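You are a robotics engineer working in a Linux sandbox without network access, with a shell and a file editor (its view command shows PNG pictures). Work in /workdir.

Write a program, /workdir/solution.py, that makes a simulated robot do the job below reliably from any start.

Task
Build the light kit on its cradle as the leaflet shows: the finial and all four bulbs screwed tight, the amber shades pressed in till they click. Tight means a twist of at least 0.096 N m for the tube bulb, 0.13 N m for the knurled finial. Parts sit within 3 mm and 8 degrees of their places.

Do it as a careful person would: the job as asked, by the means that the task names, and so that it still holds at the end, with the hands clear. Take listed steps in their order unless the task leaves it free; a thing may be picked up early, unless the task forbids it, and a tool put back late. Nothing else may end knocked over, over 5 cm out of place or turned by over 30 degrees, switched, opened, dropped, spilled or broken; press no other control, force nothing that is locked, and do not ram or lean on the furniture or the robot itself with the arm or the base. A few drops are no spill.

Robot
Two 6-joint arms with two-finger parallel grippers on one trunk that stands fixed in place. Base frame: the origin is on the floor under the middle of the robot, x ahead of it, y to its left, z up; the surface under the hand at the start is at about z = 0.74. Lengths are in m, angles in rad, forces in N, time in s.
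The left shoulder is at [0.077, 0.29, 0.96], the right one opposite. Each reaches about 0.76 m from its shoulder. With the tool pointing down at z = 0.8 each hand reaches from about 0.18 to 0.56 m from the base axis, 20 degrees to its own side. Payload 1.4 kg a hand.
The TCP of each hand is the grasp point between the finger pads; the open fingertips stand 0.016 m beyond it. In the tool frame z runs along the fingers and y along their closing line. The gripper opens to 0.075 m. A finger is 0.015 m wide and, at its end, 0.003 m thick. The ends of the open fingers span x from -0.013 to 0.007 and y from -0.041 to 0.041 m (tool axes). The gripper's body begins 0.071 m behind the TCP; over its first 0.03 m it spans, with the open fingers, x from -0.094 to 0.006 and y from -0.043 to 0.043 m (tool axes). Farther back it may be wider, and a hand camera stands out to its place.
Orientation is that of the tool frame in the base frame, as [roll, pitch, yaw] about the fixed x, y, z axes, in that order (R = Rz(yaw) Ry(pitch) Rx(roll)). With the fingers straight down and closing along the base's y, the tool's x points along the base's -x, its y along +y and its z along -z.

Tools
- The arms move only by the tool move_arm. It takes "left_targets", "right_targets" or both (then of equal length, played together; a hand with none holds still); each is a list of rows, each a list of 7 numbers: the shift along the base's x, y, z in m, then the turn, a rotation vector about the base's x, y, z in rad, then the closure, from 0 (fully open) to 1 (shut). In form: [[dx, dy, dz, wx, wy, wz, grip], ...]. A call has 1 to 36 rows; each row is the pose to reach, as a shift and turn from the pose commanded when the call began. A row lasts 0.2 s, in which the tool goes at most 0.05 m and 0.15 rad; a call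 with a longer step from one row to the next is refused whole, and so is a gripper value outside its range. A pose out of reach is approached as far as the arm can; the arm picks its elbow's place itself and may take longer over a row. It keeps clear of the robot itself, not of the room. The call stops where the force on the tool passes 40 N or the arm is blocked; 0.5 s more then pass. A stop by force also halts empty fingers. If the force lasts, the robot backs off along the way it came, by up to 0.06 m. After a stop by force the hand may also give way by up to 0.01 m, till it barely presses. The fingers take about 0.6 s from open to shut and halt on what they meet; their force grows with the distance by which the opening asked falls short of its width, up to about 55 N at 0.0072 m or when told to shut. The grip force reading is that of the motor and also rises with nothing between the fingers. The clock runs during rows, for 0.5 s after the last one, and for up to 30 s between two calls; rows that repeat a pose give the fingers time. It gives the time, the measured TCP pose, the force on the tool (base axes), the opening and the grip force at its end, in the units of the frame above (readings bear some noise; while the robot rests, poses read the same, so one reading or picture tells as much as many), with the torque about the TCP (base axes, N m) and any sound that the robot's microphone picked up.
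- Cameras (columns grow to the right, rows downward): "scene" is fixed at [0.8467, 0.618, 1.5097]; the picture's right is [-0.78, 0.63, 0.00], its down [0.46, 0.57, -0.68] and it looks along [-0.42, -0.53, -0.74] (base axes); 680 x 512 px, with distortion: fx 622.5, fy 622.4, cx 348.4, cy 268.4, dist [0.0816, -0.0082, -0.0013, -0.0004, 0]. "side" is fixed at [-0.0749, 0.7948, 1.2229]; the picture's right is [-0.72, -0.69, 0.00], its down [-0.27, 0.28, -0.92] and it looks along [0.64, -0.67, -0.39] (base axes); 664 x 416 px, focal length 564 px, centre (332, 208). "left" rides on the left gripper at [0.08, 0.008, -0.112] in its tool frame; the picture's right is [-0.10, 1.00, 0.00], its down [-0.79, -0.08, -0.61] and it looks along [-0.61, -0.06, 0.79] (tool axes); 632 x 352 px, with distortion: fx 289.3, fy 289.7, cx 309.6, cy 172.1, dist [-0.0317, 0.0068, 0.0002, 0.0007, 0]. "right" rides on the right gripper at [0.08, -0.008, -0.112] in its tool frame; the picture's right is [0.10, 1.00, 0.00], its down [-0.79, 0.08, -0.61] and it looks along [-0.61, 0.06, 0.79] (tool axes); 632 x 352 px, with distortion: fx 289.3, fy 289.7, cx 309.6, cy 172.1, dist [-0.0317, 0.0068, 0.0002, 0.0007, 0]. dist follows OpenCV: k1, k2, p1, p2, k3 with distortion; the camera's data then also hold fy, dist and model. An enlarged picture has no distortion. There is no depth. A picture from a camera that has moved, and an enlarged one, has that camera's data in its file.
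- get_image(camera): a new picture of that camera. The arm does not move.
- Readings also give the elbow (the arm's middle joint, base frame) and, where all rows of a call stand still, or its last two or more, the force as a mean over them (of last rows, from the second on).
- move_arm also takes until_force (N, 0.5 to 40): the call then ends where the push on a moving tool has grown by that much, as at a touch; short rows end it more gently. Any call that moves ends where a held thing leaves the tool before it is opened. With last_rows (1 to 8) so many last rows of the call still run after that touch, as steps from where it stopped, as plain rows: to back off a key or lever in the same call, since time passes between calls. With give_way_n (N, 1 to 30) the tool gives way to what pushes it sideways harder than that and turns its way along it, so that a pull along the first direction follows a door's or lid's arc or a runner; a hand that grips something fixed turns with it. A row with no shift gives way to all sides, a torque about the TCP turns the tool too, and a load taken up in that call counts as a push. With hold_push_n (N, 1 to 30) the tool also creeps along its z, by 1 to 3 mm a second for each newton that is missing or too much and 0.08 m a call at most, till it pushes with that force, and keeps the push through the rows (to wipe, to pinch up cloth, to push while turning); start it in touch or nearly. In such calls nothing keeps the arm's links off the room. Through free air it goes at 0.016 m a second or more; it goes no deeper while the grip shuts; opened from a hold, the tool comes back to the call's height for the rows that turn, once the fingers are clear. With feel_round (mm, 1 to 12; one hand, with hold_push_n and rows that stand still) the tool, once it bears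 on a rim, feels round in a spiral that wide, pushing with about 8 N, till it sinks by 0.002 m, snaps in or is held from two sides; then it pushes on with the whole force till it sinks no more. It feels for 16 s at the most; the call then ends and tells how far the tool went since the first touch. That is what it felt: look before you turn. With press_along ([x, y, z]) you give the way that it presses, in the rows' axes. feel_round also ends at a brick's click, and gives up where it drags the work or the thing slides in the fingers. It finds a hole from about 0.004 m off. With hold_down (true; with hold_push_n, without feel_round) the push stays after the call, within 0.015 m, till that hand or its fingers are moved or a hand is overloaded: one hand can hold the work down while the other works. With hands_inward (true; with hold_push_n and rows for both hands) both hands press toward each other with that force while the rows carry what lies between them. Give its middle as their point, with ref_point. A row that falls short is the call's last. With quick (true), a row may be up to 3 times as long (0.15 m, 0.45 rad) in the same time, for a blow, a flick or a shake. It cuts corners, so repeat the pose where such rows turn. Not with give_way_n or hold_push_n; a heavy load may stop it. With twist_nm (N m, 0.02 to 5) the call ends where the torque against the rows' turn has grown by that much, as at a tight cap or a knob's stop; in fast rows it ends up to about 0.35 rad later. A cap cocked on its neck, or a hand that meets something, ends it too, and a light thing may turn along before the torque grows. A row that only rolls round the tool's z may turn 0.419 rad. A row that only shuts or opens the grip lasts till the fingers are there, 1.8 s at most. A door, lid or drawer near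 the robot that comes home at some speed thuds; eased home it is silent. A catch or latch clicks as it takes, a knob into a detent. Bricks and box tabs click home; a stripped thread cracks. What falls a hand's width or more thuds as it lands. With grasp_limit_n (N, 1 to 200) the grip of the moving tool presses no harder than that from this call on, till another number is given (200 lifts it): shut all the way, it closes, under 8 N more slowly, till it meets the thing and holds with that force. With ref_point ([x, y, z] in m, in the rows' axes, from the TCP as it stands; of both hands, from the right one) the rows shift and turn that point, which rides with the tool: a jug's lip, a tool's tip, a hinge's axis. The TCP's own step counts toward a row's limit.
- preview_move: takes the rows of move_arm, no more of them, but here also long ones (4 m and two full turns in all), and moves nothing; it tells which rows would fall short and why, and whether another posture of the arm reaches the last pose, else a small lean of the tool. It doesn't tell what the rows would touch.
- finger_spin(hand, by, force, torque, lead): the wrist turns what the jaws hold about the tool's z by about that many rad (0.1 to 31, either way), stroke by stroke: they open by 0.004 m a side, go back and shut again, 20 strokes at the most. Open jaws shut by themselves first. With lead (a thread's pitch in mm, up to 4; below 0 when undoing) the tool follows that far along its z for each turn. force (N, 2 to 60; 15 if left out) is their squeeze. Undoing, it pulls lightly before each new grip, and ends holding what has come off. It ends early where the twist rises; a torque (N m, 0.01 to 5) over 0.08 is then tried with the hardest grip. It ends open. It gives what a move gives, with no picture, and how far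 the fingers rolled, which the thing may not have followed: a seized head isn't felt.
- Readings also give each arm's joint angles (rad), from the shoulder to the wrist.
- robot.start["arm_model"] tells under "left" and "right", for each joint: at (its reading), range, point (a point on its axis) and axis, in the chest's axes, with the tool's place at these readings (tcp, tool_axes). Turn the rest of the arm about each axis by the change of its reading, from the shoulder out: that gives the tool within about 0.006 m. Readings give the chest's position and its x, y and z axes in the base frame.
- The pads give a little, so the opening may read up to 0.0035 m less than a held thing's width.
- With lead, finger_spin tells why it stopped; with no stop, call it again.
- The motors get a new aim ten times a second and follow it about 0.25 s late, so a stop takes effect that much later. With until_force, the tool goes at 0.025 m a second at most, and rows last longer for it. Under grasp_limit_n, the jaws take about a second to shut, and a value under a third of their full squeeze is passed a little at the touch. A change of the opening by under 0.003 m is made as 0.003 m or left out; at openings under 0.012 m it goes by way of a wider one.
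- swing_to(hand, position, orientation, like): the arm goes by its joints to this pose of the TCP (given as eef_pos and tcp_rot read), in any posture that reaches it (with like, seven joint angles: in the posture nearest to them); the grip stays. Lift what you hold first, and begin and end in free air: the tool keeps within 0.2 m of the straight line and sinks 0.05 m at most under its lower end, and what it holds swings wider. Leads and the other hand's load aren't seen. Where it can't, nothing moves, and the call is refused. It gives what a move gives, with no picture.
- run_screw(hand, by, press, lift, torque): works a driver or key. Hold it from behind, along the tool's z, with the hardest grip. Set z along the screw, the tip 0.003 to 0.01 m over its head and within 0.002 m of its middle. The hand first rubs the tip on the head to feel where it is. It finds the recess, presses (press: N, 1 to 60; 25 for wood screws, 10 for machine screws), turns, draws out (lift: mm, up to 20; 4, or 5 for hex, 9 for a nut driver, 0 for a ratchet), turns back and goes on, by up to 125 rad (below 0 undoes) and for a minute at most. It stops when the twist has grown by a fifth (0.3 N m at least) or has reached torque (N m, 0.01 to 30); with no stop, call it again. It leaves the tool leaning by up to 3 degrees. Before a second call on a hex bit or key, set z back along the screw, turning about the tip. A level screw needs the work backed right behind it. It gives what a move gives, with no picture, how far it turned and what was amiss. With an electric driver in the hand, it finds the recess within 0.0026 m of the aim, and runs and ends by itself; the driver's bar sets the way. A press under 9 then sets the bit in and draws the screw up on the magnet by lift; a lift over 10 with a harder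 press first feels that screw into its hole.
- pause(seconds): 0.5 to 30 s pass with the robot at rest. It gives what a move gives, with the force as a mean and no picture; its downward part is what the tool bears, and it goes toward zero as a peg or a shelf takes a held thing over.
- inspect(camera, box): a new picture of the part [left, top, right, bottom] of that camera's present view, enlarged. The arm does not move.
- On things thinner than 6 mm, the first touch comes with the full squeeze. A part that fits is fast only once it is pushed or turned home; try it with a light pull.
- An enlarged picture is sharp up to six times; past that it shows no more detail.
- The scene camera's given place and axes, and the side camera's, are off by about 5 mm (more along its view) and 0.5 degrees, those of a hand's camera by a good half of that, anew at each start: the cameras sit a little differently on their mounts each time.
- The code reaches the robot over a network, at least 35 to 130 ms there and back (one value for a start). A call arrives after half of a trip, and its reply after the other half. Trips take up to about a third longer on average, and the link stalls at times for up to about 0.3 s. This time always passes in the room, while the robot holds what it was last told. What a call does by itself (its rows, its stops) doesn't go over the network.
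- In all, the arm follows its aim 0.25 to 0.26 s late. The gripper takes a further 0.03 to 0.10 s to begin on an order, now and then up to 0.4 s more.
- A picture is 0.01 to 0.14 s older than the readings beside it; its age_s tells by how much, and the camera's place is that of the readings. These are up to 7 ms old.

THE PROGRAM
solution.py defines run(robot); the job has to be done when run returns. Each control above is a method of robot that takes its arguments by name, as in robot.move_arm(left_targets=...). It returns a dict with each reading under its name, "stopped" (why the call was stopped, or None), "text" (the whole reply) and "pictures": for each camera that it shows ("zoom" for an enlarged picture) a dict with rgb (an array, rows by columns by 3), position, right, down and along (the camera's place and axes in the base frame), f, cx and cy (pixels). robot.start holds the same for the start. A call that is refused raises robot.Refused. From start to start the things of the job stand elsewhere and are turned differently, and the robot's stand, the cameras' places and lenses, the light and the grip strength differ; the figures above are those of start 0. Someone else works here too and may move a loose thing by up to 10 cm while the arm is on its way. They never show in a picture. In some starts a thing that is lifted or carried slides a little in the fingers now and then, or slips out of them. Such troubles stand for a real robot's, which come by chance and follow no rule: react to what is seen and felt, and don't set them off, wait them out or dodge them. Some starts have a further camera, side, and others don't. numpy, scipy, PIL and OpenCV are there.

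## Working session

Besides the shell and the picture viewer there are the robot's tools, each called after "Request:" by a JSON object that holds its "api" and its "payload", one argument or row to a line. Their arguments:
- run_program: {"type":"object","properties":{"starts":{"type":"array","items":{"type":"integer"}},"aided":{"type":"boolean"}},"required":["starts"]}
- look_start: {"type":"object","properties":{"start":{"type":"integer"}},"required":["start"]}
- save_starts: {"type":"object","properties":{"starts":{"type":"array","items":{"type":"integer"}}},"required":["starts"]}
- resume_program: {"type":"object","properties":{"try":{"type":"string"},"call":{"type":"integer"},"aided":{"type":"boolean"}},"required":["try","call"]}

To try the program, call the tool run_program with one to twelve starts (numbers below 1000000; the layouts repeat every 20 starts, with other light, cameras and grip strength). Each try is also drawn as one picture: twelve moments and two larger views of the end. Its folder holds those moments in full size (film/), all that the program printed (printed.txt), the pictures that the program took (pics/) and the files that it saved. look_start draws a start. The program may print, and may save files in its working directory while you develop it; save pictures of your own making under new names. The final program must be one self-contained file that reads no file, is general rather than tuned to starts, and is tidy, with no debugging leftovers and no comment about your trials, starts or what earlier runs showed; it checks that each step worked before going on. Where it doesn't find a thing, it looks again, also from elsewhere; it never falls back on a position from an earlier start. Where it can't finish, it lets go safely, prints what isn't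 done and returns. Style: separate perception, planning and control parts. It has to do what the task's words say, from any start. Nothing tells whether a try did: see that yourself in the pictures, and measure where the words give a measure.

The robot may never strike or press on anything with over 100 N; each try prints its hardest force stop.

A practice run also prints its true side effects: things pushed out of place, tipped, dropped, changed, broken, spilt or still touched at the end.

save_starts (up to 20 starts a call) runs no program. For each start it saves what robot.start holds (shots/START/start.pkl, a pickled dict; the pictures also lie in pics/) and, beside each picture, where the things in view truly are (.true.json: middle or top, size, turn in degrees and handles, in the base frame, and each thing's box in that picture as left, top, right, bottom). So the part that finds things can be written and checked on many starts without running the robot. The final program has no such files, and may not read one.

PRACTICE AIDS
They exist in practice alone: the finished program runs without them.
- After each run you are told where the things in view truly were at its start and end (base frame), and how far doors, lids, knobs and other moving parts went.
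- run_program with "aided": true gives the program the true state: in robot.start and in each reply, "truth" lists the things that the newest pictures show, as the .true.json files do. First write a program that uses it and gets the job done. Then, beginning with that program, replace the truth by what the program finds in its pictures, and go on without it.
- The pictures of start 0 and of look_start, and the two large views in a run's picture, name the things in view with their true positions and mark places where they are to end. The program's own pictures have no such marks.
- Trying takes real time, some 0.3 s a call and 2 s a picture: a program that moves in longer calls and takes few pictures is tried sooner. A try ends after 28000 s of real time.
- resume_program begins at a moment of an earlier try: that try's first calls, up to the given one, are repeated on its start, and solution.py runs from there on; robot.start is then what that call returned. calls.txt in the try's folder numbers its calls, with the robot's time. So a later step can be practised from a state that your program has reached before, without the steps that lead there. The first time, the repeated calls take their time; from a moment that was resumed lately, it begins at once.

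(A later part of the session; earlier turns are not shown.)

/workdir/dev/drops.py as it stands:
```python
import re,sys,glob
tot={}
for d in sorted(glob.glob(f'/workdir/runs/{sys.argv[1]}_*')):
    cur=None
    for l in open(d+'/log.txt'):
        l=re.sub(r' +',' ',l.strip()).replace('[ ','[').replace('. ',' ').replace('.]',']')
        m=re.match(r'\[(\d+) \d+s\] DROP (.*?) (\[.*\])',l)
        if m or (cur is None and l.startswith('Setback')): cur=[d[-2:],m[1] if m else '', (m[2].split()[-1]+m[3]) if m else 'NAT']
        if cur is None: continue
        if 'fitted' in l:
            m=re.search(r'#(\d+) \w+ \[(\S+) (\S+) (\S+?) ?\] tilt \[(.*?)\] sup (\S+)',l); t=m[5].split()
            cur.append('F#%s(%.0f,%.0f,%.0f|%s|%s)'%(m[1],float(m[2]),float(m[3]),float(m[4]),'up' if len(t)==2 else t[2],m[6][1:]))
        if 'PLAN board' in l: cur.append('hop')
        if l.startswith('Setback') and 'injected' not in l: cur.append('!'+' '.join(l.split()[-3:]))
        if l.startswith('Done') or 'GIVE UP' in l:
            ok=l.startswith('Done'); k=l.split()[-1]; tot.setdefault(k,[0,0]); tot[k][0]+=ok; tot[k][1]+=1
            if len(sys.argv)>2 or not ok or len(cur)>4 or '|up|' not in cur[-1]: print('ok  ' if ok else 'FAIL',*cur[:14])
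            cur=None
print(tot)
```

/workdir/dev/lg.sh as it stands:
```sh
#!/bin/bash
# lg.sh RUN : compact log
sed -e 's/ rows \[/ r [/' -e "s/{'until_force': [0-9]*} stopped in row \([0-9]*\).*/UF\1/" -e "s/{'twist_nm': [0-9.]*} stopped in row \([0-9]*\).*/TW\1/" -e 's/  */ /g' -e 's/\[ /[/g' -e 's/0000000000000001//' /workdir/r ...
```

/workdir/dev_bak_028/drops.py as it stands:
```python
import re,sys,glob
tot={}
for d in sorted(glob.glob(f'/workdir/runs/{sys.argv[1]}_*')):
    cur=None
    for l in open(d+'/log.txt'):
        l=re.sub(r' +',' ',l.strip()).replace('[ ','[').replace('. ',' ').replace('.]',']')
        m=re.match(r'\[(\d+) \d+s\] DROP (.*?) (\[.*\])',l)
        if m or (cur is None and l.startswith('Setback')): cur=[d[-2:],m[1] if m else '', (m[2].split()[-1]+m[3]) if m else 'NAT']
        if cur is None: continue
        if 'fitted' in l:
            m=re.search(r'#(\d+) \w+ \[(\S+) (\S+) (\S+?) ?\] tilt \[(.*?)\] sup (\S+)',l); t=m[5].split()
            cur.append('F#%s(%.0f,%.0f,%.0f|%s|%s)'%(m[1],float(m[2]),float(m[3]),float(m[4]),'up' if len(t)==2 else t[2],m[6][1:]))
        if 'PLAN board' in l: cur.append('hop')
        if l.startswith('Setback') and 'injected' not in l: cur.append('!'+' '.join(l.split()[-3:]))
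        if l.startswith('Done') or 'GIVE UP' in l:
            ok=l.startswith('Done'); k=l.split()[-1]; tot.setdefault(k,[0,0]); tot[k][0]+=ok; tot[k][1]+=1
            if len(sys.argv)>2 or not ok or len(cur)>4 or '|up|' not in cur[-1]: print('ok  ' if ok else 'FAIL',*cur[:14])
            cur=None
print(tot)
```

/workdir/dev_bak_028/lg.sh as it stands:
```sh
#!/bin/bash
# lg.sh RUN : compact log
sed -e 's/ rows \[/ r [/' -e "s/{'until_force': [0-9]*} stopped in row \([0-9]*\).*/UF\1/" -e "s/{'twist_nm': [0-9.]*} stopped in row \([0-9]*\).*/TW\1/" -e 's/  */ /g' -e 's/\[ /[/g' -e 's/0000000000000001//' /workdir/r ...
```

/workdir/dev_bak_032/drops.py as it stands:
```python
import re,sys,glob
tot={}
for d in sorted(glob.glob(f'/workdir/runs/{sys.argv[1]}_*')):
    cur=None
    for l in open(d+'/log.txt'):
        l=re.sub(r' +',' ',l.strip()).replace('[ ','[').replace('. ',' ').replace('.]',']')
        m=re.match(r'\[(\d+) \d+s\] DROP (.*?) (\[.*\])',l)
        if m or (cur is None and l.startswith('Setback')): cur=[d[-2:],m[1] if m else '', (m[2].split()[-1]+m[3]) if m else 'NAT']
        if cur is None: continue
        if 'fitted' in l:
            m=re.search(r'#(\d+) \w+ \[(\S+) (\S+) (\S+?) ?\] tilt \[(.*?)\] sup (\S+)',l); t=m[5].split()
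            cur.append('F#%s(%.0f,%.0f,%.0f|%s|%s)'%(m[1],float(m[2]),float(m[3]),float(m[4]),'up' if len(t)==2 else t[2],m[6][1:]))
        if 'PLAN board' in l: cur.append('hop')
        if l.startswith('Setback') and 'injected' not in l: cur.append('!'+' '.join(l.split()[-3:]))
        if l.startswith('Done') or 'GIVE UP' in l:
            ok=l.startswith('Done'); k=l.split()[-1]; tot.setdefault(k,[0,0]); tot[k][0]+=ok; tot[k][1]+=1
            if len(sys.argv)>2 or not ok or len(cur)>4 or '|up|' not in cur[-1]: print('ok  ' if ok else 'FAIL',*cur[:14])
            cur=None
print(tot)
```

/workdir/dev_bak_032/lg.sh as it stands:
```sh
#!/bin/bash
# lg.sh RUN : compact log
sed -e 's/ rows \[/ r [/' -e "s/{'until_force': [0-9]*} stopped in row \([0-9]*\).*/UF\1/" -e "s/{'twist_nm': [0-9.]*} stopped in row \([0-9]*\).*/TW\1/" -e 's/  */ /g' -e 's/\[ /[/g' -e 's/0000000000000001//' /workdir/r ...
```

Request:
{"api": "run_program", "payload": {
  "starts": [60,61,62,63,64,65,66,67,40,41,42,43]
}}

```text
start 60: the program ran to its end; ended at 967 s after 798 calls; force stops 0; side effects: none; picture: runs/034_start60/film.png
truly, at the start (base frame, m): shade cup middle [0.593, -0.02, 0.755], turned -90.0 degrees; socket sleeve middle [0.413, 0.47, 0.766], turned -90.0 degrees; shade cup middle [0.593, -0.11, 0.755], turned -90.0 degrees; socket sleeve middle [0.413, 0.412, 0.766], turned -90.0 degrees; shade cup middle [0.503, -0.02, 0.755], turned -90.0 degrees; socket sleeve middle [0.413, 0.354, 0.766], turned -90.0 degrees; shade cup middle [0.503, -0.11, 0.755], turned -90.0 degrees; socket sleeve middle [0.413, 0.296, 0.766], turned -90.0 degrees; center cap middle [0.383, 0.16, 0.756], turned -90.0 degrees; finial neck middle [0.383, 0.228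, 0.76], turned -90.0 degrees; tube bulb middle [0.413, 0.035, 0.79], turned 90.0 degrees; amber shade middle [0.593, 0.43, 0.799], turned 90.0 degrees; tube bulb middle [0.413, -0.028, 0.79], turned 90.0 degrees; amber shade middle [0.593, 0.335, 0.799], turned 90.0 degrees; tube bulb middle [0.413, -0.091, 0.79], turned 90.0 degrees; amber shade middle [0.498, 0.43, 0.799], turned 90.0 degrees
truly, at the end (base frame, m): shade cup middle [0.449, 0.234, 0.801], turned -3.0 degrees; socket sleeve middle [0.597, 0.085, 0.815], turned -135.0 degrees; shade cup middle [0.449, 0.085, 0.801], turned -65.0 degrees; socket sleeve middle [0.449, 0.234, 0.815], turned 151.0 degrees; shade cup middle [0.598, 0.085, 0.801], turned -100.0 degrees; socket sleeve middle [0.598, 0.234, 0.815], turned -105.0 degrees; shade cup middle [0.599, 0.234, 0.801], turned 15.0 degrees; socket sleeve middle [0.449, 0.085, 0.815], turned -140.0 degrees; center cap middle [0.524, 0.16, 0.808], turned -80.0 degrees; finial neck middle [0.524, 0.16, 0.826], turned -85.0 degrees; tube bulb middle [0.449, 0.234, 0.862], turned 43.0 degrees; amber shade middle [0.449, 0.234, 0.849], turned 140.0 degrees; tube bulb middle [0.449, 0.086, 0.862], turned -7.0 degrees; amber shade middle [0.599, 0.233, 0.849], turned 105.0 degrees; tube bulb middle [0.598, 0.234, 0.863], turned 90.0 degrees; amber shade middle [0.598, 0.085, 0.849], turned 60.0 degrees
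798 calls 967 s; 19 done; failed []

start 61: the program ran to its end; ended at 953 s after 791 calls; force stops 0; side effects: none; picture: runs/034_start61/film.png
truly, at the start (base frame, m): shade cup middle [0.593, -0.02, 0.755], turned -90.0 degrees; socket sleeve middle [0.413, 0.47, 0.766], turned -90.0 degrees; shade cup middle [0.593, -0.11, 0.755], turned -90.0 degrees; socket sleeve middle [0.413, 0.412, 0.766], turned -90.0 degrees; shade cup middle [0.503, -0.02, 0.755], turned -90.0 degrees; socket sleeve middle [0.413, 0.354, 0.766], turned -90.0 degrees; shade cup middle [0.503, -0.11, 0.755], turned -90.0 degrees; socket sleeve middle [0.413, 0.296, 0.766], turned -90.0 degrees; center cap middle [0.383, 0.16, 0.756], turned -90.0 degrees; finial neck middle [0.383, 0.228, 0.76], turned -90.0 degrees; tube bulb middle [0.413, 0.035, 0.79], turned 90.0 degrees; amber shade middle [0.593, 0.43, 0.799], turned 90.0 degrees; tube bulb middle [0.413, -0.028, 0.79], turned 90.0 degrees; amber shade middle [0.593, 0.335, 0.799], turned 90.0 degrees; tube bulb middle [0.413, -0.091, 0.79], turned 90.0 degrees; amber shade middle [0.498, 0.43, 0.799], turned 90.0 degrees
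truly, at the end (base frame, m): shade cup middle [0.598, 0.233, 0.801], turned -45.0 degrees; socket sleeve middle [0.596, 0.085, 0.815], turned -130.0 degrees; shade cup middle [0.449, 0.086, 0.801], turned -66.0 degrees; socket sleeve middle [0.597, 0.234, 0.815], turned -115.0 degrees; shade cup middle [0.597, 0.085, 0.801], turned -100.0 degrees; socket sleeve middle [0.449, 0.235, 0.815], turned -90.0 degrees; shade cup middle [0.449, 0.234, 0.801], turned -22.0 degrees; socket sleeve middle [0.448, 0.087, 0.815], turned -141.0 degrees; center cap middle [0.522, 0.159, 0.808], turned -82.0 degrees; finial neck middle [0.523, 0.16, 0.826], turned -96.0 degrees; tube bulb middle [0.448, 0.086, 0.864], turned -160.0 degrees; amber shade middle [0.599, 0.233, 0.849], turned 51.0 degrees; tube bulb middle [0.597, 0.234, 0.863], turned 88.0 degrees; amber shade middle [0.449, 0.086, 0.849], turned 55.0 degrees; tube bulb middle [0.449, 0.235, 0.864], turned 139.0 degrees; amber shade middle [0.596, 0.085, 0.849], turned 60.0 degrees
791 calls 953 s; 19 done;  the cup isn't where it should be; failed []

start 62: the program ran to its end; ended at 1220 s after 1020 calls; force stops 0; side effects: none; picture: runs/034_start62/film.png
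truly, at the start (base frame, m): shade cup middle [0.593, -0.02, 0.755], turned -90.0 degrees; socket sleeve middle [0.413, 0.47, 0.766], turned -90.0 degrees; shade cup middle [0.593, -0.11, 0.755], turned -90.0 degrees; socket sleeve middle [0.413, 0.412, 0.766], turned -90.0 degrees; shade cup middle [0.503, -0.02, 0.755], turned -90.0 degrees; socket sleeve middle [0.413, 0.354, 0.766], turned -90.0 degrees; shade cup middle [0.503, -0.11, 0.755], turned -90.0 degrees; socket sleeve middle [0.413, 0.296, 0.766], turned -90.0 degrees; center cap middle [0.383, 0.16, 0.756], turned -90.0 degrees; finial neck middle [0.383, 0.228, 0.76], turned -90.0 degrees; tube bulb middle [0.413, 0.035, 0.79], turned 90.0 degrees; amber shade middle [0.593, 0.43, 0.799], turned 90.0 degrees; tube bulb middle [0.413, -0.028, 0.79], turned 90.0 degrees; amber shade middle [0.593, 0.335, 0.799], turned 90.0 degrees; tube bulb middle [0.413, -0.091, 0.79], turned 90.0 degrees; amber shade middle [0.498, 0.43, 0.799], turned 90.0 degrees
truly, at the end (base frame, m): shade cup middle [0.45, 0.236, 0.801], turned -86.0 degrees; shade cup middle [0.45, 0.087, 0.801], turned -16.0 degrees; shade cup middle [0.599, 0.235, 0.801], turned -10.0 degrees; shade cup middle [0.598, 0.087, 0.801], turned -40.0 degrees; socket sleeve middle [0.45, 0.235, 0.815], turned -124.0 degrees; center cap middle [0.523, 0.162, 0.808], turned -46.0 degrees; finial neck middle [0.524, 0.162, 0.826], turned -49.0 degrees; tube bulb middle [0.449, 0.236, 0.862], turned 45.0 degrees; amber shade middle [0.598, 0.087, 0.849], turned 31.0 degrees; tube bulb middle [0.449, 0.087, 0.862], turned -5.0 degrees; amber shade middle [0.599, 0.235, 0.849], turned 63.0 degrees; tube bulb middle [0.598, 0.235, 0.863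], turned 76.0 degrees; amber shade middle [0.45, 0.087, 0.849], turned 45.0 degrees; tube bulb middle [0.597, 0.087, 0.863], turned 39.0 degrees; amber shade middle [0.534, 0.07, 0.798], turned 36.0 degrees; knurled finial middle [0.676, 0.149, 0.751], turned 102.0 degrees
1020 calls 1219 s; 17 done;  the cap left the fingers;  the finial sits too high;  the finial isn't where it should be;  the finial isn't where it should be;  no finial is within reach;  the left hand was stopped in row 14 (left hand): the held thi;  the bulb isn't where it should be;  the shade slid in the fingers; failed ['finial', 'near left shade']

start 63: the program ran to its end; ended at 1240 s after 1145 calls; force stops 0; side effects: none; picture: runs/034_start63/film.png
truly, at the start (base frame, m): shade cup middle [0.593, -0.02, 0.755], turned -90.0 degrees; socket sleeve middle [0.413, 0.47, 0.766], turned -90.0 degrees; shade cup middle [0.593, -0.11, 0.755], turned -90.0 degrees; socket sleeve middle [0.413, 0.412, 0.766], turned -90.0 degrees; shade cup middle [0.503, -0.02, 0.755], turned -90.0 degrees; socket sleeve middle [0.413, 0.354, 0.766], turned -90.0 degrees; shade cup middle [0.503, -0.11, 0.755], turned -90.0 degrees; socket sleeve middle [0.413, 0.296, 0.766], turned -90.0 degrees; center cap middle [0.383, 0.16, 0.756], turned -90.0 degrees; finial neck middle [0.383, 0.228, 0.76], turned -90.0 degrees; tube bulb middle [0.413, 0.035, 0.79], turned 90.0 degrees; amber shade middle [0.593, 0.43, 0.799], turned 90.0 degrees; tube bulb middle [0.413, -0.028, 0.79], turned 90.0 degrees; amber shade middle [0.593, 0.335, 0.799], turned 90.0 degrees; tube bulb middle [0.413, -0.091, 0.79], turned 90.0 degrees; amber shade middle [0.498, 0.43, 0.799], turned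 90.0 degrees
truly, at the end (base frame, m): shade cup middle [0.451, 0.234, 0.801], turned -16.0 degrees; socket sleeve middle [0.598, 0.085, 0.815], turned -134.0 degrees; shade cup middle [0.45, 0.086, 0.801], turned -73.0 degrees; socket sleeve middle [0.599, 0.234, 0.815], turned -110.0 degrees; shade cup middle [0.598, 0.085, 0.801], turned -98.0 degrees; socket sleeve middle [0.451, 0.235, 0.815], turned -88.0 degrees; shade cup middle [0.599, 0.234, 0.801], turned 21.0 degrees; socket sleeve middle [0.449, 0.086, 0.815], turned -141.0 degrees; center cap middle [0.395, 0.154, 0.756], turned -97.0 degrees; finial neck middle [0.383, 0.228, 0.76], turned -90.0 degrees; tube bulb middle [0.45, 0.235, 0.863], turned -176.0 degrees; amber shade middle [0.6, 0.234, 0.849], turned 50.0 degrees; tube bulb middle [0.449, 0.086, 0.862], turned 4.0 degrees; amber shade middle [0.451, 0.234, 0.849], turned 72.0 degrees; tube bulb middle [0.598, 0.234, 0.863], turned 97.0 degrees; amber shade middle [0.599, 0.085, 0.849], turned 60.0 degrees
1145 calls 1240 s; 16 done;  the cap doesn't go down onto the cap;  the cap doesn't go down onto the cap;  the cap doesn't go down onto the cap;  the cap doesn't go down onto the cap;  the cup left the fingers;  the bulb doesn't go down onto the near left bulb; failed ['cap']

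start 64: the program ran to its end; ended at 1067 s after 897 calls; force stops 0; side effects: none; picture: runs/034_start64/film.png
truly, at the start (base frame, m): shade cup middle [0.593, -0.02, 0.755], turned -90.0 degrees; socket sleeve middle [0.413, 0.47, 0.766], turned -90.0 degrees; shade cup middle [0.593, -0.11, 0.755], turned -90.0 degrees; socket sleeve middle [0.413, 0.412, 0.766], turned -90.0 degrees; shade cup middle [0.503, -0.02, 0.755], turned -90.0 degrees; socket sleeve middle [0.413, 0.354, 0.766], turned -90.0 degrees; shade cup middle [0.503, -0.11, 0.755], turned -90.0 degrees; socket sleeve middle [0.413, 0.296, 0.766], turned -90.0 degrees; center cap middle [0.383, 0.16, 0.756], turned -90.0 degrees; finial neck middle [0.383, 0.228, 0.76], turned -90.0 degrees; tube bulb middle [0.413, 0.035, 0.79], turned 90.0 degrees; amber shade middle [0.593, 0.43, 0.799], turned 90.0 degrees; tube bulb middle [0.413, -0.028, 0.79], turned 90.0 degrees; amber shade middle [0.593, 0.335, 0.799], turned 90.0 degrees; tube bulb middle [0.413, -0.091, 0.79], turned 90.0 degrees; amber shade middle [0.498, 0.43, 0.799], turned 90.0 degrees
truly, at the end (base frame, m): shade cup middle [0.599, 0.234, 0.801], turned -47.0 degrees; socket sleeve middle [0.597, 0.085, 0.815], turned -135.0 degrees; shade cup middle [0.449, 0.086, 0.801], turned -65.0 degrees; socket sleeve middle [0.598, 0.233, 0.815], turned -115.0 degrees; shade cup middle [0.598, 0.085, 0.801], turned -100.0 degrees; socket sleeve middle [0.45, 0.234, 0.815], turned 119.0 degrees; shade cup middle [0.449, 0.234, 0.801], turned -91.0 degrees; socket sleeve middle [0.448, 0.086, 0.815], turned -141.0 degrees; center cap middle [0.524, 0.16, 0.808], turned -81.0 degrees; finial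 neck middle [0.523, 0.16, 0.826], turned -96.0 degrees; tube bulb middle [0.449, 0.234, 0.862], turned 45.0 degrees; amber shade middle [0.599, 0.234, 0.849], turned 56.0 degrees; tube bulb middle [0.448, 0.086, 0.862], turned -5.0 degrees; amber shade middle [0.449, 0.086, 0.849], turned 55.0 degrees; tube bulb middle [0.598, 0.233, 0.863], turned 89.0 degrees; amber shade middle [0.598, 0.085, 0.849], turned 59.0 degrees
897 calls 1067 s; 19 done;  the sleeve doesn't go down onto the near left sleeve;  the sleeve isn't where it should be; failed []

start 65: the program ran to its end; ended at 1290 s after 1103 calls; force stops 0; side effects: none; picture: runs/034_start65/film.png
truly, at the start (base frame, m): shade cup middle [0.593, -0.02, 0.755], turned -90.0 degrees; socket sleeve middle [0.413, 0.47, 0.766], turned -90.0 degrees; shade cup middle [0.593, -0.11, 0.755], turned -90.0 degrees; socket sleeve middle [0.413, 0.412, 0.766], turned -90.0 degrees; shade cup middle [0.503, -0.02, 0.755], turned -90.0 degrees; socket sleeve middle [0.413, 0.354, 0.766], turned -90.0 degrees; shade cup middle [0.503, -0.11, 0.755], turned -90.0 degrees; socket sleeve middle [0.413, 0.296, 0.766], turned -90.0 degrees; center cap middle [0.383, 0.16, 0.756], turned -90.0 degrees; finial neck middle [0.383, 0.228, 0.76], turned -90.0 degrees; tube bulb middle [0.413, 0.035, 0.79], turned 90.0 degrees; amber shade middle [0.593, 0.43, 0.799], turned 90.0 degrees; tube bulb middle [0.413, -0.028, 0.79], turned 90.0 degrees; amber shade middle [0.593, 0.335, 0.799], turned 90.0 degrees; tube bulb middle [0.413, -0.091, 0.79], turned 90.0 degrees; amber shade middle [0.498, 0.43, 0.799], turned 90.0 degrees
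truly, at the end (base frame, m): shade cup middle [0.449, 0.235, 0.801], turned -21.0 degrees; socket sleeve middle [0.597, 0.086, 0.815], turned -139.0 degrees; shade cup middle [0.449, 0.086, 0.801], turned -59.0 degrees; socket sleeve middle [0.599, 0.235, 0.815], turned -114.0 degrees; shade cup middle [0.598, 0.086, 0.801], turned -98.0 degrees; socket sleeve middle [0.45, 0.235, 0.815], turned -90.0 degrees; shade cup middle [0.599, 0.234, 0.801], turned 15.0 degrees; socket sleeve middle [0.449, 0.086, 0.815], turned -139.0 degrees; center cap middle [0.524, 0.161, 0.808], turned -85.0 degrees; finial neck middle [0.39, 0.187, 0.758], turned -174.0 degrees; tube bulb middle [0.45, 0.235, 0.862], turned 42.0 degrees; amber shade middle [0.599, 0.234, 0.849], turned 55.0 degrees; tube bulb middle [0.449, 0.087, 0.862], turned -5.0 degrees; amber shade middle [0.449, 0.086, 0.849], turned 59.0 degrees; tube bulb middle [0.598, 0.235, 0.863], turned 89.0 degrees; amber shade middle [0.598, 0.086, 0.849], turned 60.0 degrees
1103 calls 1290 s; 17 done;  the neck doesn't go down onto the neck;  the neck doesn't go down onto the neck;  the neck doesn't go down onto the neck;  the neck doesn't go down onto the neck; failed ['neck']

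start 66: the program ran to its end; ended at 1401 s after 1084 calls; force stops 0; side effects: none; picture: runs/034_start66/film.png
truly, at the start (base frame, m): shade cup middle [0.593, -0.02, 0.755], turned -90.0 degrees; socket sleeve middle [0.413, 0.47, 0.766], turned -90.0 degrees; shade cup middle [0.593, -0.11, 0.755], turned -90.0 degrees; socket sleeve middle [0.413, 0.412, 0.766], turned -90.0 degrees; shade cup middle [0.503, -0.02, 0.755], turned -90.0 degrees; socket sleeve middle [0.413, 0.354, 0.766], turned -90.0 degrees; shade cup middle [0.503, -0.11, 0.755], turned -90.0 degrees; socket sleeve middle [0.413, 0.296, 0.766], turned -90.0 degrees; center cap middle [0.383, 0.16, 0.756], turned -90.0 degrees; finial neck middle [0.383, 0.228, 0.76], turned -90.0 degrees; tube bulb middle [0.413, 0.035, 0.79], turned 90.0 degrees; amber shade middle [0.593, 0.43, 0.799], turned 90.0 degrees; tube bulb middle [0.413, -0.028, 0.79], turned 90.0 degrees; amber shade middle [0.593, 0.335, 0.799], turned 90.0 degrees; tube bulb middle [0.413, -0.091, 0.79], turned 90.0 degrees; amber shade middle [0.498, 0.43, 0.799], turned 90.0 degrees
truly, at the end (base frame, m): shade cup middle [0.45, 0.234, 0.801], turned -16.0 degrees; socket sleeve middle [0.598, 0.086, 0.815], turned -135.0 degrees; shade cup middle [0.45, 0.085, 0.801], turned -75.0 degrees; socket sleeve middle [0.597, 0.233, 0.815], turned -109.0 degrees; shade cup middle [0.598, 0.085, 0.801], turned -99.0 degrees; socket sleeve middle [0.45, 0.234, 0.815], turned 117.0 degrees; shade cup middle [0.598, 0.233, 0.801], turned 21.0 degrees; socket sleeve middle [0.45, 0.085, 0.815], turned -141.0 degrees; center cap middle [0.524, 0.159, 0.808], turned -80.0 degrees; finial neck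 middle [0.523, 0.16, 0.826], turned -99.0 degrees; tube bulb middle [0.449, 0.085, 0.862], turned 2.0 degrees; amber shade middle [0.598, 0.233, 0.849], turned 55.0 degrees; tube bulb middle [0.598, 0.085, 0.863], turned 50.0 degrees; amber shade middle [0.598, 0.085, 0.849], turned 64.0 degrees; tube bulb middle [0.598, 0.234, 0.863], turned 104.0 degrees; amber shade middle [0.45, 0.234, 0.849], turned 65.0 degrees
1084 calls 1401 s; 18 done;  no bulb is within reach;  no bulb is within reach;  no bulb is within reach;  no bulb is within reach; failed ['near left bulb']

start 67: the program ran to its end; ended at 1025 s after 858 calls; force stops 0; side effects: none; picture: runs/034_start67/film.png
truly, at the start (base frame, m): shade cup middle [0.593, -0.02, 0.755], turned -90.0 degrees; socket sleeve middle [0.413, 0.47, 0.766], turned -90.0 degrees; shade cup middle [0.593, -0.11, 0.755], turned -90.0 degrees; socket sleeve middle [0.413, 0.412, 0.766], turned -90.0 degrees; shade cup middle [0.503, -0.02, 0.755], turned -90.0 degrees; socket sleeve middle [0.413, 0.354, 0.766], turned -90.0 degrees; shade cup middle [0.503, -0.11, 0.755], turned -90.0 degrees; socket sleeve middle [0.413, 0.296, 0.766], turned -90.0 degrees; center cap middle [0.383, 0.16, 0.756], turned -90.0 degrees; finial neck middle [0.383, 0.228, 0.76], turned -90.0 degrees; tube bulb middle [0.413, 0.035, 0.79], turned 90.0 degrees; amber shade middle [0.593, 0.43, 0.799], turned 90.0 degrees; tube bulb middle [0.413, -0.028, 0.79], turned 90.0 degrees; amber shade middle [0.593, 0.335, 0.799], turned 90.0 degrees; tube bulb middle [0.413, -0.091, 0.79], turned 90.0 degrees; amber shade middle [0.498, 0.43, 0.799], turned 90.0 degrees
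truly, at the end (base frame, m): shade cup middle [0.449, 0.235, 0.801], turned -97.0 degrees; socket sleeve middle [0.597, 0.085, 0.815], turned -138.0 degrees; shade cup middle [0.448, 0.086, 0.801], turned -83.0 degrees; socket sleeve middle [0.599, 0.233, 0.815], turned -118.0 degrees; shade cup middle [0.598, 0.085, 0.801], turned -102.0 degrees; socket sleeve middle [0.449, 0.234, 0.815], turned -91.0 degrees; shade cup middle [0.598, 0.233, 0.801], turned 19.0 degrees; socket sleeve middle [0.447, 0.086, 0.815], turned -145.0 degrees; center cap middle [0.523, 0.161, 0.808], turned -80.0 degrees; finial neck middle [0.523, 0.16, 0.826], turned -95.0 degrees; tube bulb middle [0.448, 0.086, 0.862], turned -23.0 degrees; amber shade middle [0.598, 0.085, 0.849], turned 100.0 degrees; tube bulb middle [0.449, 0.235, 0.863], turned 114.0 degrees; amber shade middle [0.45, 0.235, 0.849], turned -126.0 degrees; tube bulb middle [0.598, 0.234, 0.863], turned 85.0 degrees; amber shade middle [0.448, 0.086, 0.849], turned 41.0 degrees
858 calls 1025 s; 19 done; failed []

start 40: the program ran to its end; ended at 982 s after 785 calls; force stops 0; side effects: none; picture: runs/034_start40/film.png
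truly, at the start (base frame, m): shade cup middle [0.593, -0.02, 0.755], turned -90.0 degrees; socket sleeve middle [0.413, 0.47, 0.766], turned -90.0 degrees; shade cup middle [0.593, -0.11, 0.755], turned -90.0 degrees; socket sleeve middle [0.413, 0.412, 0.766], turned -90.0 degrees; shade cup middle [0.503, -0.02, 0.755], turned -90.0 degrees; socket sleeve middle [0.413, 0.354, 0.766], turned -90.0 degrees; shade cup middle [0.503, -0.11, 0.755], turned -90.0 degrees; socket sleeve middle [0.413, 0.296, 0.766], turned -90.0 degrees; center cap middle [0.383, 0.16, 0.756], turned -90.0 degrees; finial neck middle [0.383, 0.228, 0.76], turned -90.0 degrees; tube bulb middle [0.413, 0.035, 0.79], turned 90.0 degrees; amber shade middle [0.593, 0.43, 0.799], turned 90.0 degrees; tube bulb middle [0.413, -0.028, 0.79], turned 90.0 degrees; amber shade middle [0.593, 0.335, 0.799], turned 90.0 degrees; tube bulb middle [0.413, -0.091, 0.79], turned 90.0 degrees; amber shade middle [0.498, 0.43, 0.799], turned 90.0 degrees
truly, at the end (base frame, m): shade cup middle [0.449, 0.234, 0.801], turned -10.0 degrees; socket sleeve middle [0.597, 0.086, 0.815], turned -134.0 degrees; shade cup middle [0.449, 0.085, 0.801], turned -65.0 degrees; socket sleeve middle [0.597, 0.234, 0.815], turned -105.0 degrees; shade cup middle [0.598, 0.234, 0.801], turned -18.0 degrees; socket sleeve middle [0.449, 0.234, 0.815], turned -95.0 degrees; shade cup middle [0.598, 0.086, 0.801], turned -24.0 degrees; socket sleeve middle [0.449, 0.085, 0.815], turned -140.0 degrees; center cap middle [0.522, 0.159, 0.808], turned -79.0 degrees; finial neck middle [0.522, 0.159, 0.826], turned -93.0 degrees; tube bulb middle [0.448, 0.085, 0.862], turned -18.0 degrees; amber shade middle [0.598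, 0.234, 0.849], turned 56.0 degrees; tube bulb middle [0.597, 0.234, 0.863], turned 91.0 degrees; amber shade middle [0.449, 0.085, 0.849], turned 55.0 degrees; tube bulb middle [0.448, 0.234, 0.863], turned 88.0 degrees; amber shade middle [0.598, 0.085, 0.849], turned 60.0 degrees
785 calls 982 s; 19 done; failed []

start 41: the program ran to its end; ended at 936 s after 813 calls; force stops 0; side effects: none; picture: runs/034_start41/film.png
truly, at the start (base frame, m): shade cup middle [0.593, -0.02, 0.755], turned -90.0 degrees; socket sleeve middle [0.413, 0.47, 0.766], turned -90.0 degrees; shade cup middle [0.593, -0.11, 0.755], turned -90.0 degrees; socket sleeve middle [0.413, 0.412, 0.766], turned -90.0 degrees; shade cup middle [0.503, -0.02, 0.755], turned -90.0 degrees; socket sleeve middle [0.413, 0.354, 0.766], turned -90.0 degrees; shade cup middle [0.503, -0.11, 0.755], turned -90.0 degrees; socket sleeve middle [0.413, 0.296, 0.766], turned -90.0 degrees; center cap middle [0.383, 0.16, 0.756], turned -90.0 degrees; finial neck middle [0.383, 0.228, 0.76], turned -90.0 degrees; tube bulb middle [0.413, 0.035, 0.79], turned 90.0 degrees; amber shade middle [0.593, 0.43, 0.799], turned 90.0 degrees; tube bulb middle [0.413, -0.028, 0.79], turned 90.0 degrees; amber shade middle [0.593, 0.335, 0.799], turned 90.0 degrees; tube bulb middle [0.413, -0.091, 0.79], turned 90.0 degrees; amber shade middle [0.498, 0.43, 0.799], turned 90.0 degrees
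truly, at the end (base frame, m): shade cup middle [0.449, 0.234, 0.801], turned -20.0 degrees; socket sleeve middle [0.598, 0.085, 0.815], turned -133.0 degrees; shade cup middle [0.449, 0.085, 0.801], turned -65.0 degrees; socket sleeve middle [0.597, 0.234, 0.815], turned -117.0 degrees; shade cup middle [0.598, 0.085, 0.801], turned -99.0 degrees; socket sleeve middle [0.448, 0.233, 0.815], turned -89.0 degrees; shade cup middle [0.597, 0.234, 0.801], turned 15.0 degrees; socket sleeve middle [0.449, 0.085, 0.815], turned -138.0 degrees; center cap middle [0.524, 0.16, 0.808], turned -80.0 degrees; finial neck middle [0.523, 0.159, 0.826], turned -94.0 degrees; tube bulb middle [0.448, 0.233, 0.863], turned 91.0 degrees; amber shade middle [0.598, 0.085, 0.849], turned 100.0 degrees; tube bulb middle [0.449, 0.085, 0.862], turned -5.0 degrees; amber shade middle [0.597, 0.234, 0.849], turned 15.0 degrees; tube bulb middle [0.597, 0.234, 0.863], turned 85.0 degrees; amber shade middle [0.449, 0.085, 0.849], turned 45.0 degrees
813 calls 936 s; 19 done; failed []

start 42: the program ran to its end; ended at 1195 s after 948 calls; force stops 0; side effects: none; picture: runs/034_start42/film.png
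truly, at the start (base frame, m): shade cup middle [0.593, -0.02, 0.755], turned -90.0 degrees; socket sleeve middle [0.413, 0.47, 0.766], turned -90.0 degrees; shade cup middle [0.593, -0.11, 0.755], turned -90.0 degrees; socket sleeve middle [0.413, 0.412, 0.766], turned -90.0 degrees; shade cup middle [0.503, -0.02, 0.755], turned -90.0 degrees; socket sleeve middle [0.413, 0.354, 0.766], turned -90.0 degrees; shade cup middle [0.503, -0.11, 0.755], turned -90.0 degrees; socket sleeve middle [0.413, 0.296, 0.766], turned -90.0 degrees; center cap middle [0.383, 0.16, 0.756], turned -90.0 degrees; finial neck middle [0.383, 0.228, 0.76], turned -90.0 degrees; tube bulb middle [0.413, 0.035, 0.79], turned 90.0 degrees; amber shade middle [0.593, 0.43, 0.799], turned 90.0 degrees; tube bulb middle [0.413, -0.028, 0.79], turned 90.0 degrees; amber shade middle [0.593, 0.335, 0.799], turned 90.0 degrees; tube bulb middle [0.413, -0.091, 0.79], turned 90.0 degrees; amber shade middle [0.498, 0.43, 0.799], turned 90.0 degrees
truly, at the end (base frame, m): shade cup middle [0.599, 0.085, 0.801], turned -109.0 degrees; socket sleeve middle [0.598, 0.085, 0.815], turned -138.0 degrees; shade cup middle [0.45, 0.085, 0.801], turned -75.0 degrees; socket sleeve middle [0.599, 0.233, 0.815], turned -116.0 degrees; shade cup middle [0.599, 0.233, 0.801], turned -47.0 degrees; socket sleeve middle [0.45, 0.234, 0.815], turned -90.0 degrees; shade cup middle [0.45, 0.234, 0.801], turned -20.0 degrees; socket sleeve middle [0.45, 0.086, 0.815], turned -143.0 degrees; center cap middle [0.524, 0.16, 0.808], turned -87.0 degrees; finial neck middle [0.523, 0.159, 0.826], turned -92.0 degrees; tube bulb middle [0.449, 0.086, 0.863], turned -145.0 degrees; amber shade middle [0.598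, 0.086, 0.849], turned 95.0 degrees; tube bulb middle [0.598, 0.234, 0.863], turned 70.0 degrees; amber shade middle [0.45, 0.085, 0.849], turned 54.0 degrees; tube bulb middle [0.45, 0.234, 0.863], turned -45.0 degrees; amber shade middle [0.599, 0.233, 0.849], turned 49.0 degrees
948 calls 1195 s; 18 done;  the cap left the fingers;  the finial isn't where it should be;  no finial is within reach;  no finial is within reach;  no finial is within reach;  no finial is within reach;  a part has been moved; failed ['finial']

start 43: the program ran to its end; ended at 949 s after 787 calls; force stops 0; side effects: none; picture: runs/034_start43/film.png
truly, at the start (base frame, m): shade cup middle [0.593, -0.02, 0.755], turned -90.0 degrees; socket sleeve middle [0.413, 0.47, 0.766], turned -90.0 degrees; shade cup middle [0.593, -0.11, 0.755], turned -90.0 degrees; socket sleeve middle [0.413, 0.412, 0.766], turned -90.0 degrees; shade cup middle [0.503, -0.02, 0.755], turned -90.0 degrees; socket sleeve middle [0.413, 0.354, 0.766], turned -90.0 degrees; shade cup middle [0.503, -0.11, 0.755], turned -90.0 degrees; socket sleeve middle [0.413, 0.296, 0.766], turned -90.0 degrees; center cap middle [0.383, 0.16, 0.756], turned -90.0 degrees; finial neck middle [0.383, 0.228, 0.76], turned -90.0 degrees; tube bulb middle [0.413, 0.035, 0.79], turned 90.0 degrees; amber shade middle [0.593, 0.43, 0.799], turned 90.0 degrees; tube bulb middle [0.413, -0.028, 0.79], turned 90.0 degrees; amber shade middle [0.593, 0.335, 0.799], turned 90.0 degrees; tube bulb middle [0.413, -0.091, 0.79], turned 90.0 degrees; amber shade middle [0.498, 0.43, 0.799], turned 90.0 degrees
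truly, at the end (base frame, m): shade cup middle [0.45, 0.235, 0.801], turned -16.0 degrees; socket sleeve middle [0.598, 0.086, 0.815], turned -135.0 degrees; shade cup middle [0.449, 0.086, 0.801], turned -76.0 degrees; socket sleeve middle [0.449, 0.087, 0.815], turned -144.0 degrees; shade cup middle [0.598, 0.086, 0.801], turned -102.0 degrees; socket sleeve middle [0.598, 0.235, 0.815], turned -105.0 degrees; shade cup middle [0.599, 0.235, 0.801], turned 10.0 degrees; socket sleeve middle [0.45, 0.235, 0.815], turned 70.0 degrees; center cap middle [0.524, 0.161, 0.808], turned -85.0 degrees; finial neck middle [0.524, 0.161, 0.826], turned -87.0 degrees; tube bulb middle [0.449, 0.236, 0.862], turned 43.0 degrees; amber shade middle [0.598, 0.235, 0.849], turned 51.0 degrees; tube bulb middle [0.449, 0.087, 0.862], turned 3.0 degrees; amber shade middle [0.451, 0.235, 0.849], turned 105.0 degrees; tube bulb middle [0.598, 0.235, 0.863], turned 98.0 degrees; amber shade middle [0.598, 0.085, 0.849], turned 59.0 degrees
787 calls 949 s; 19 done; failed []
```

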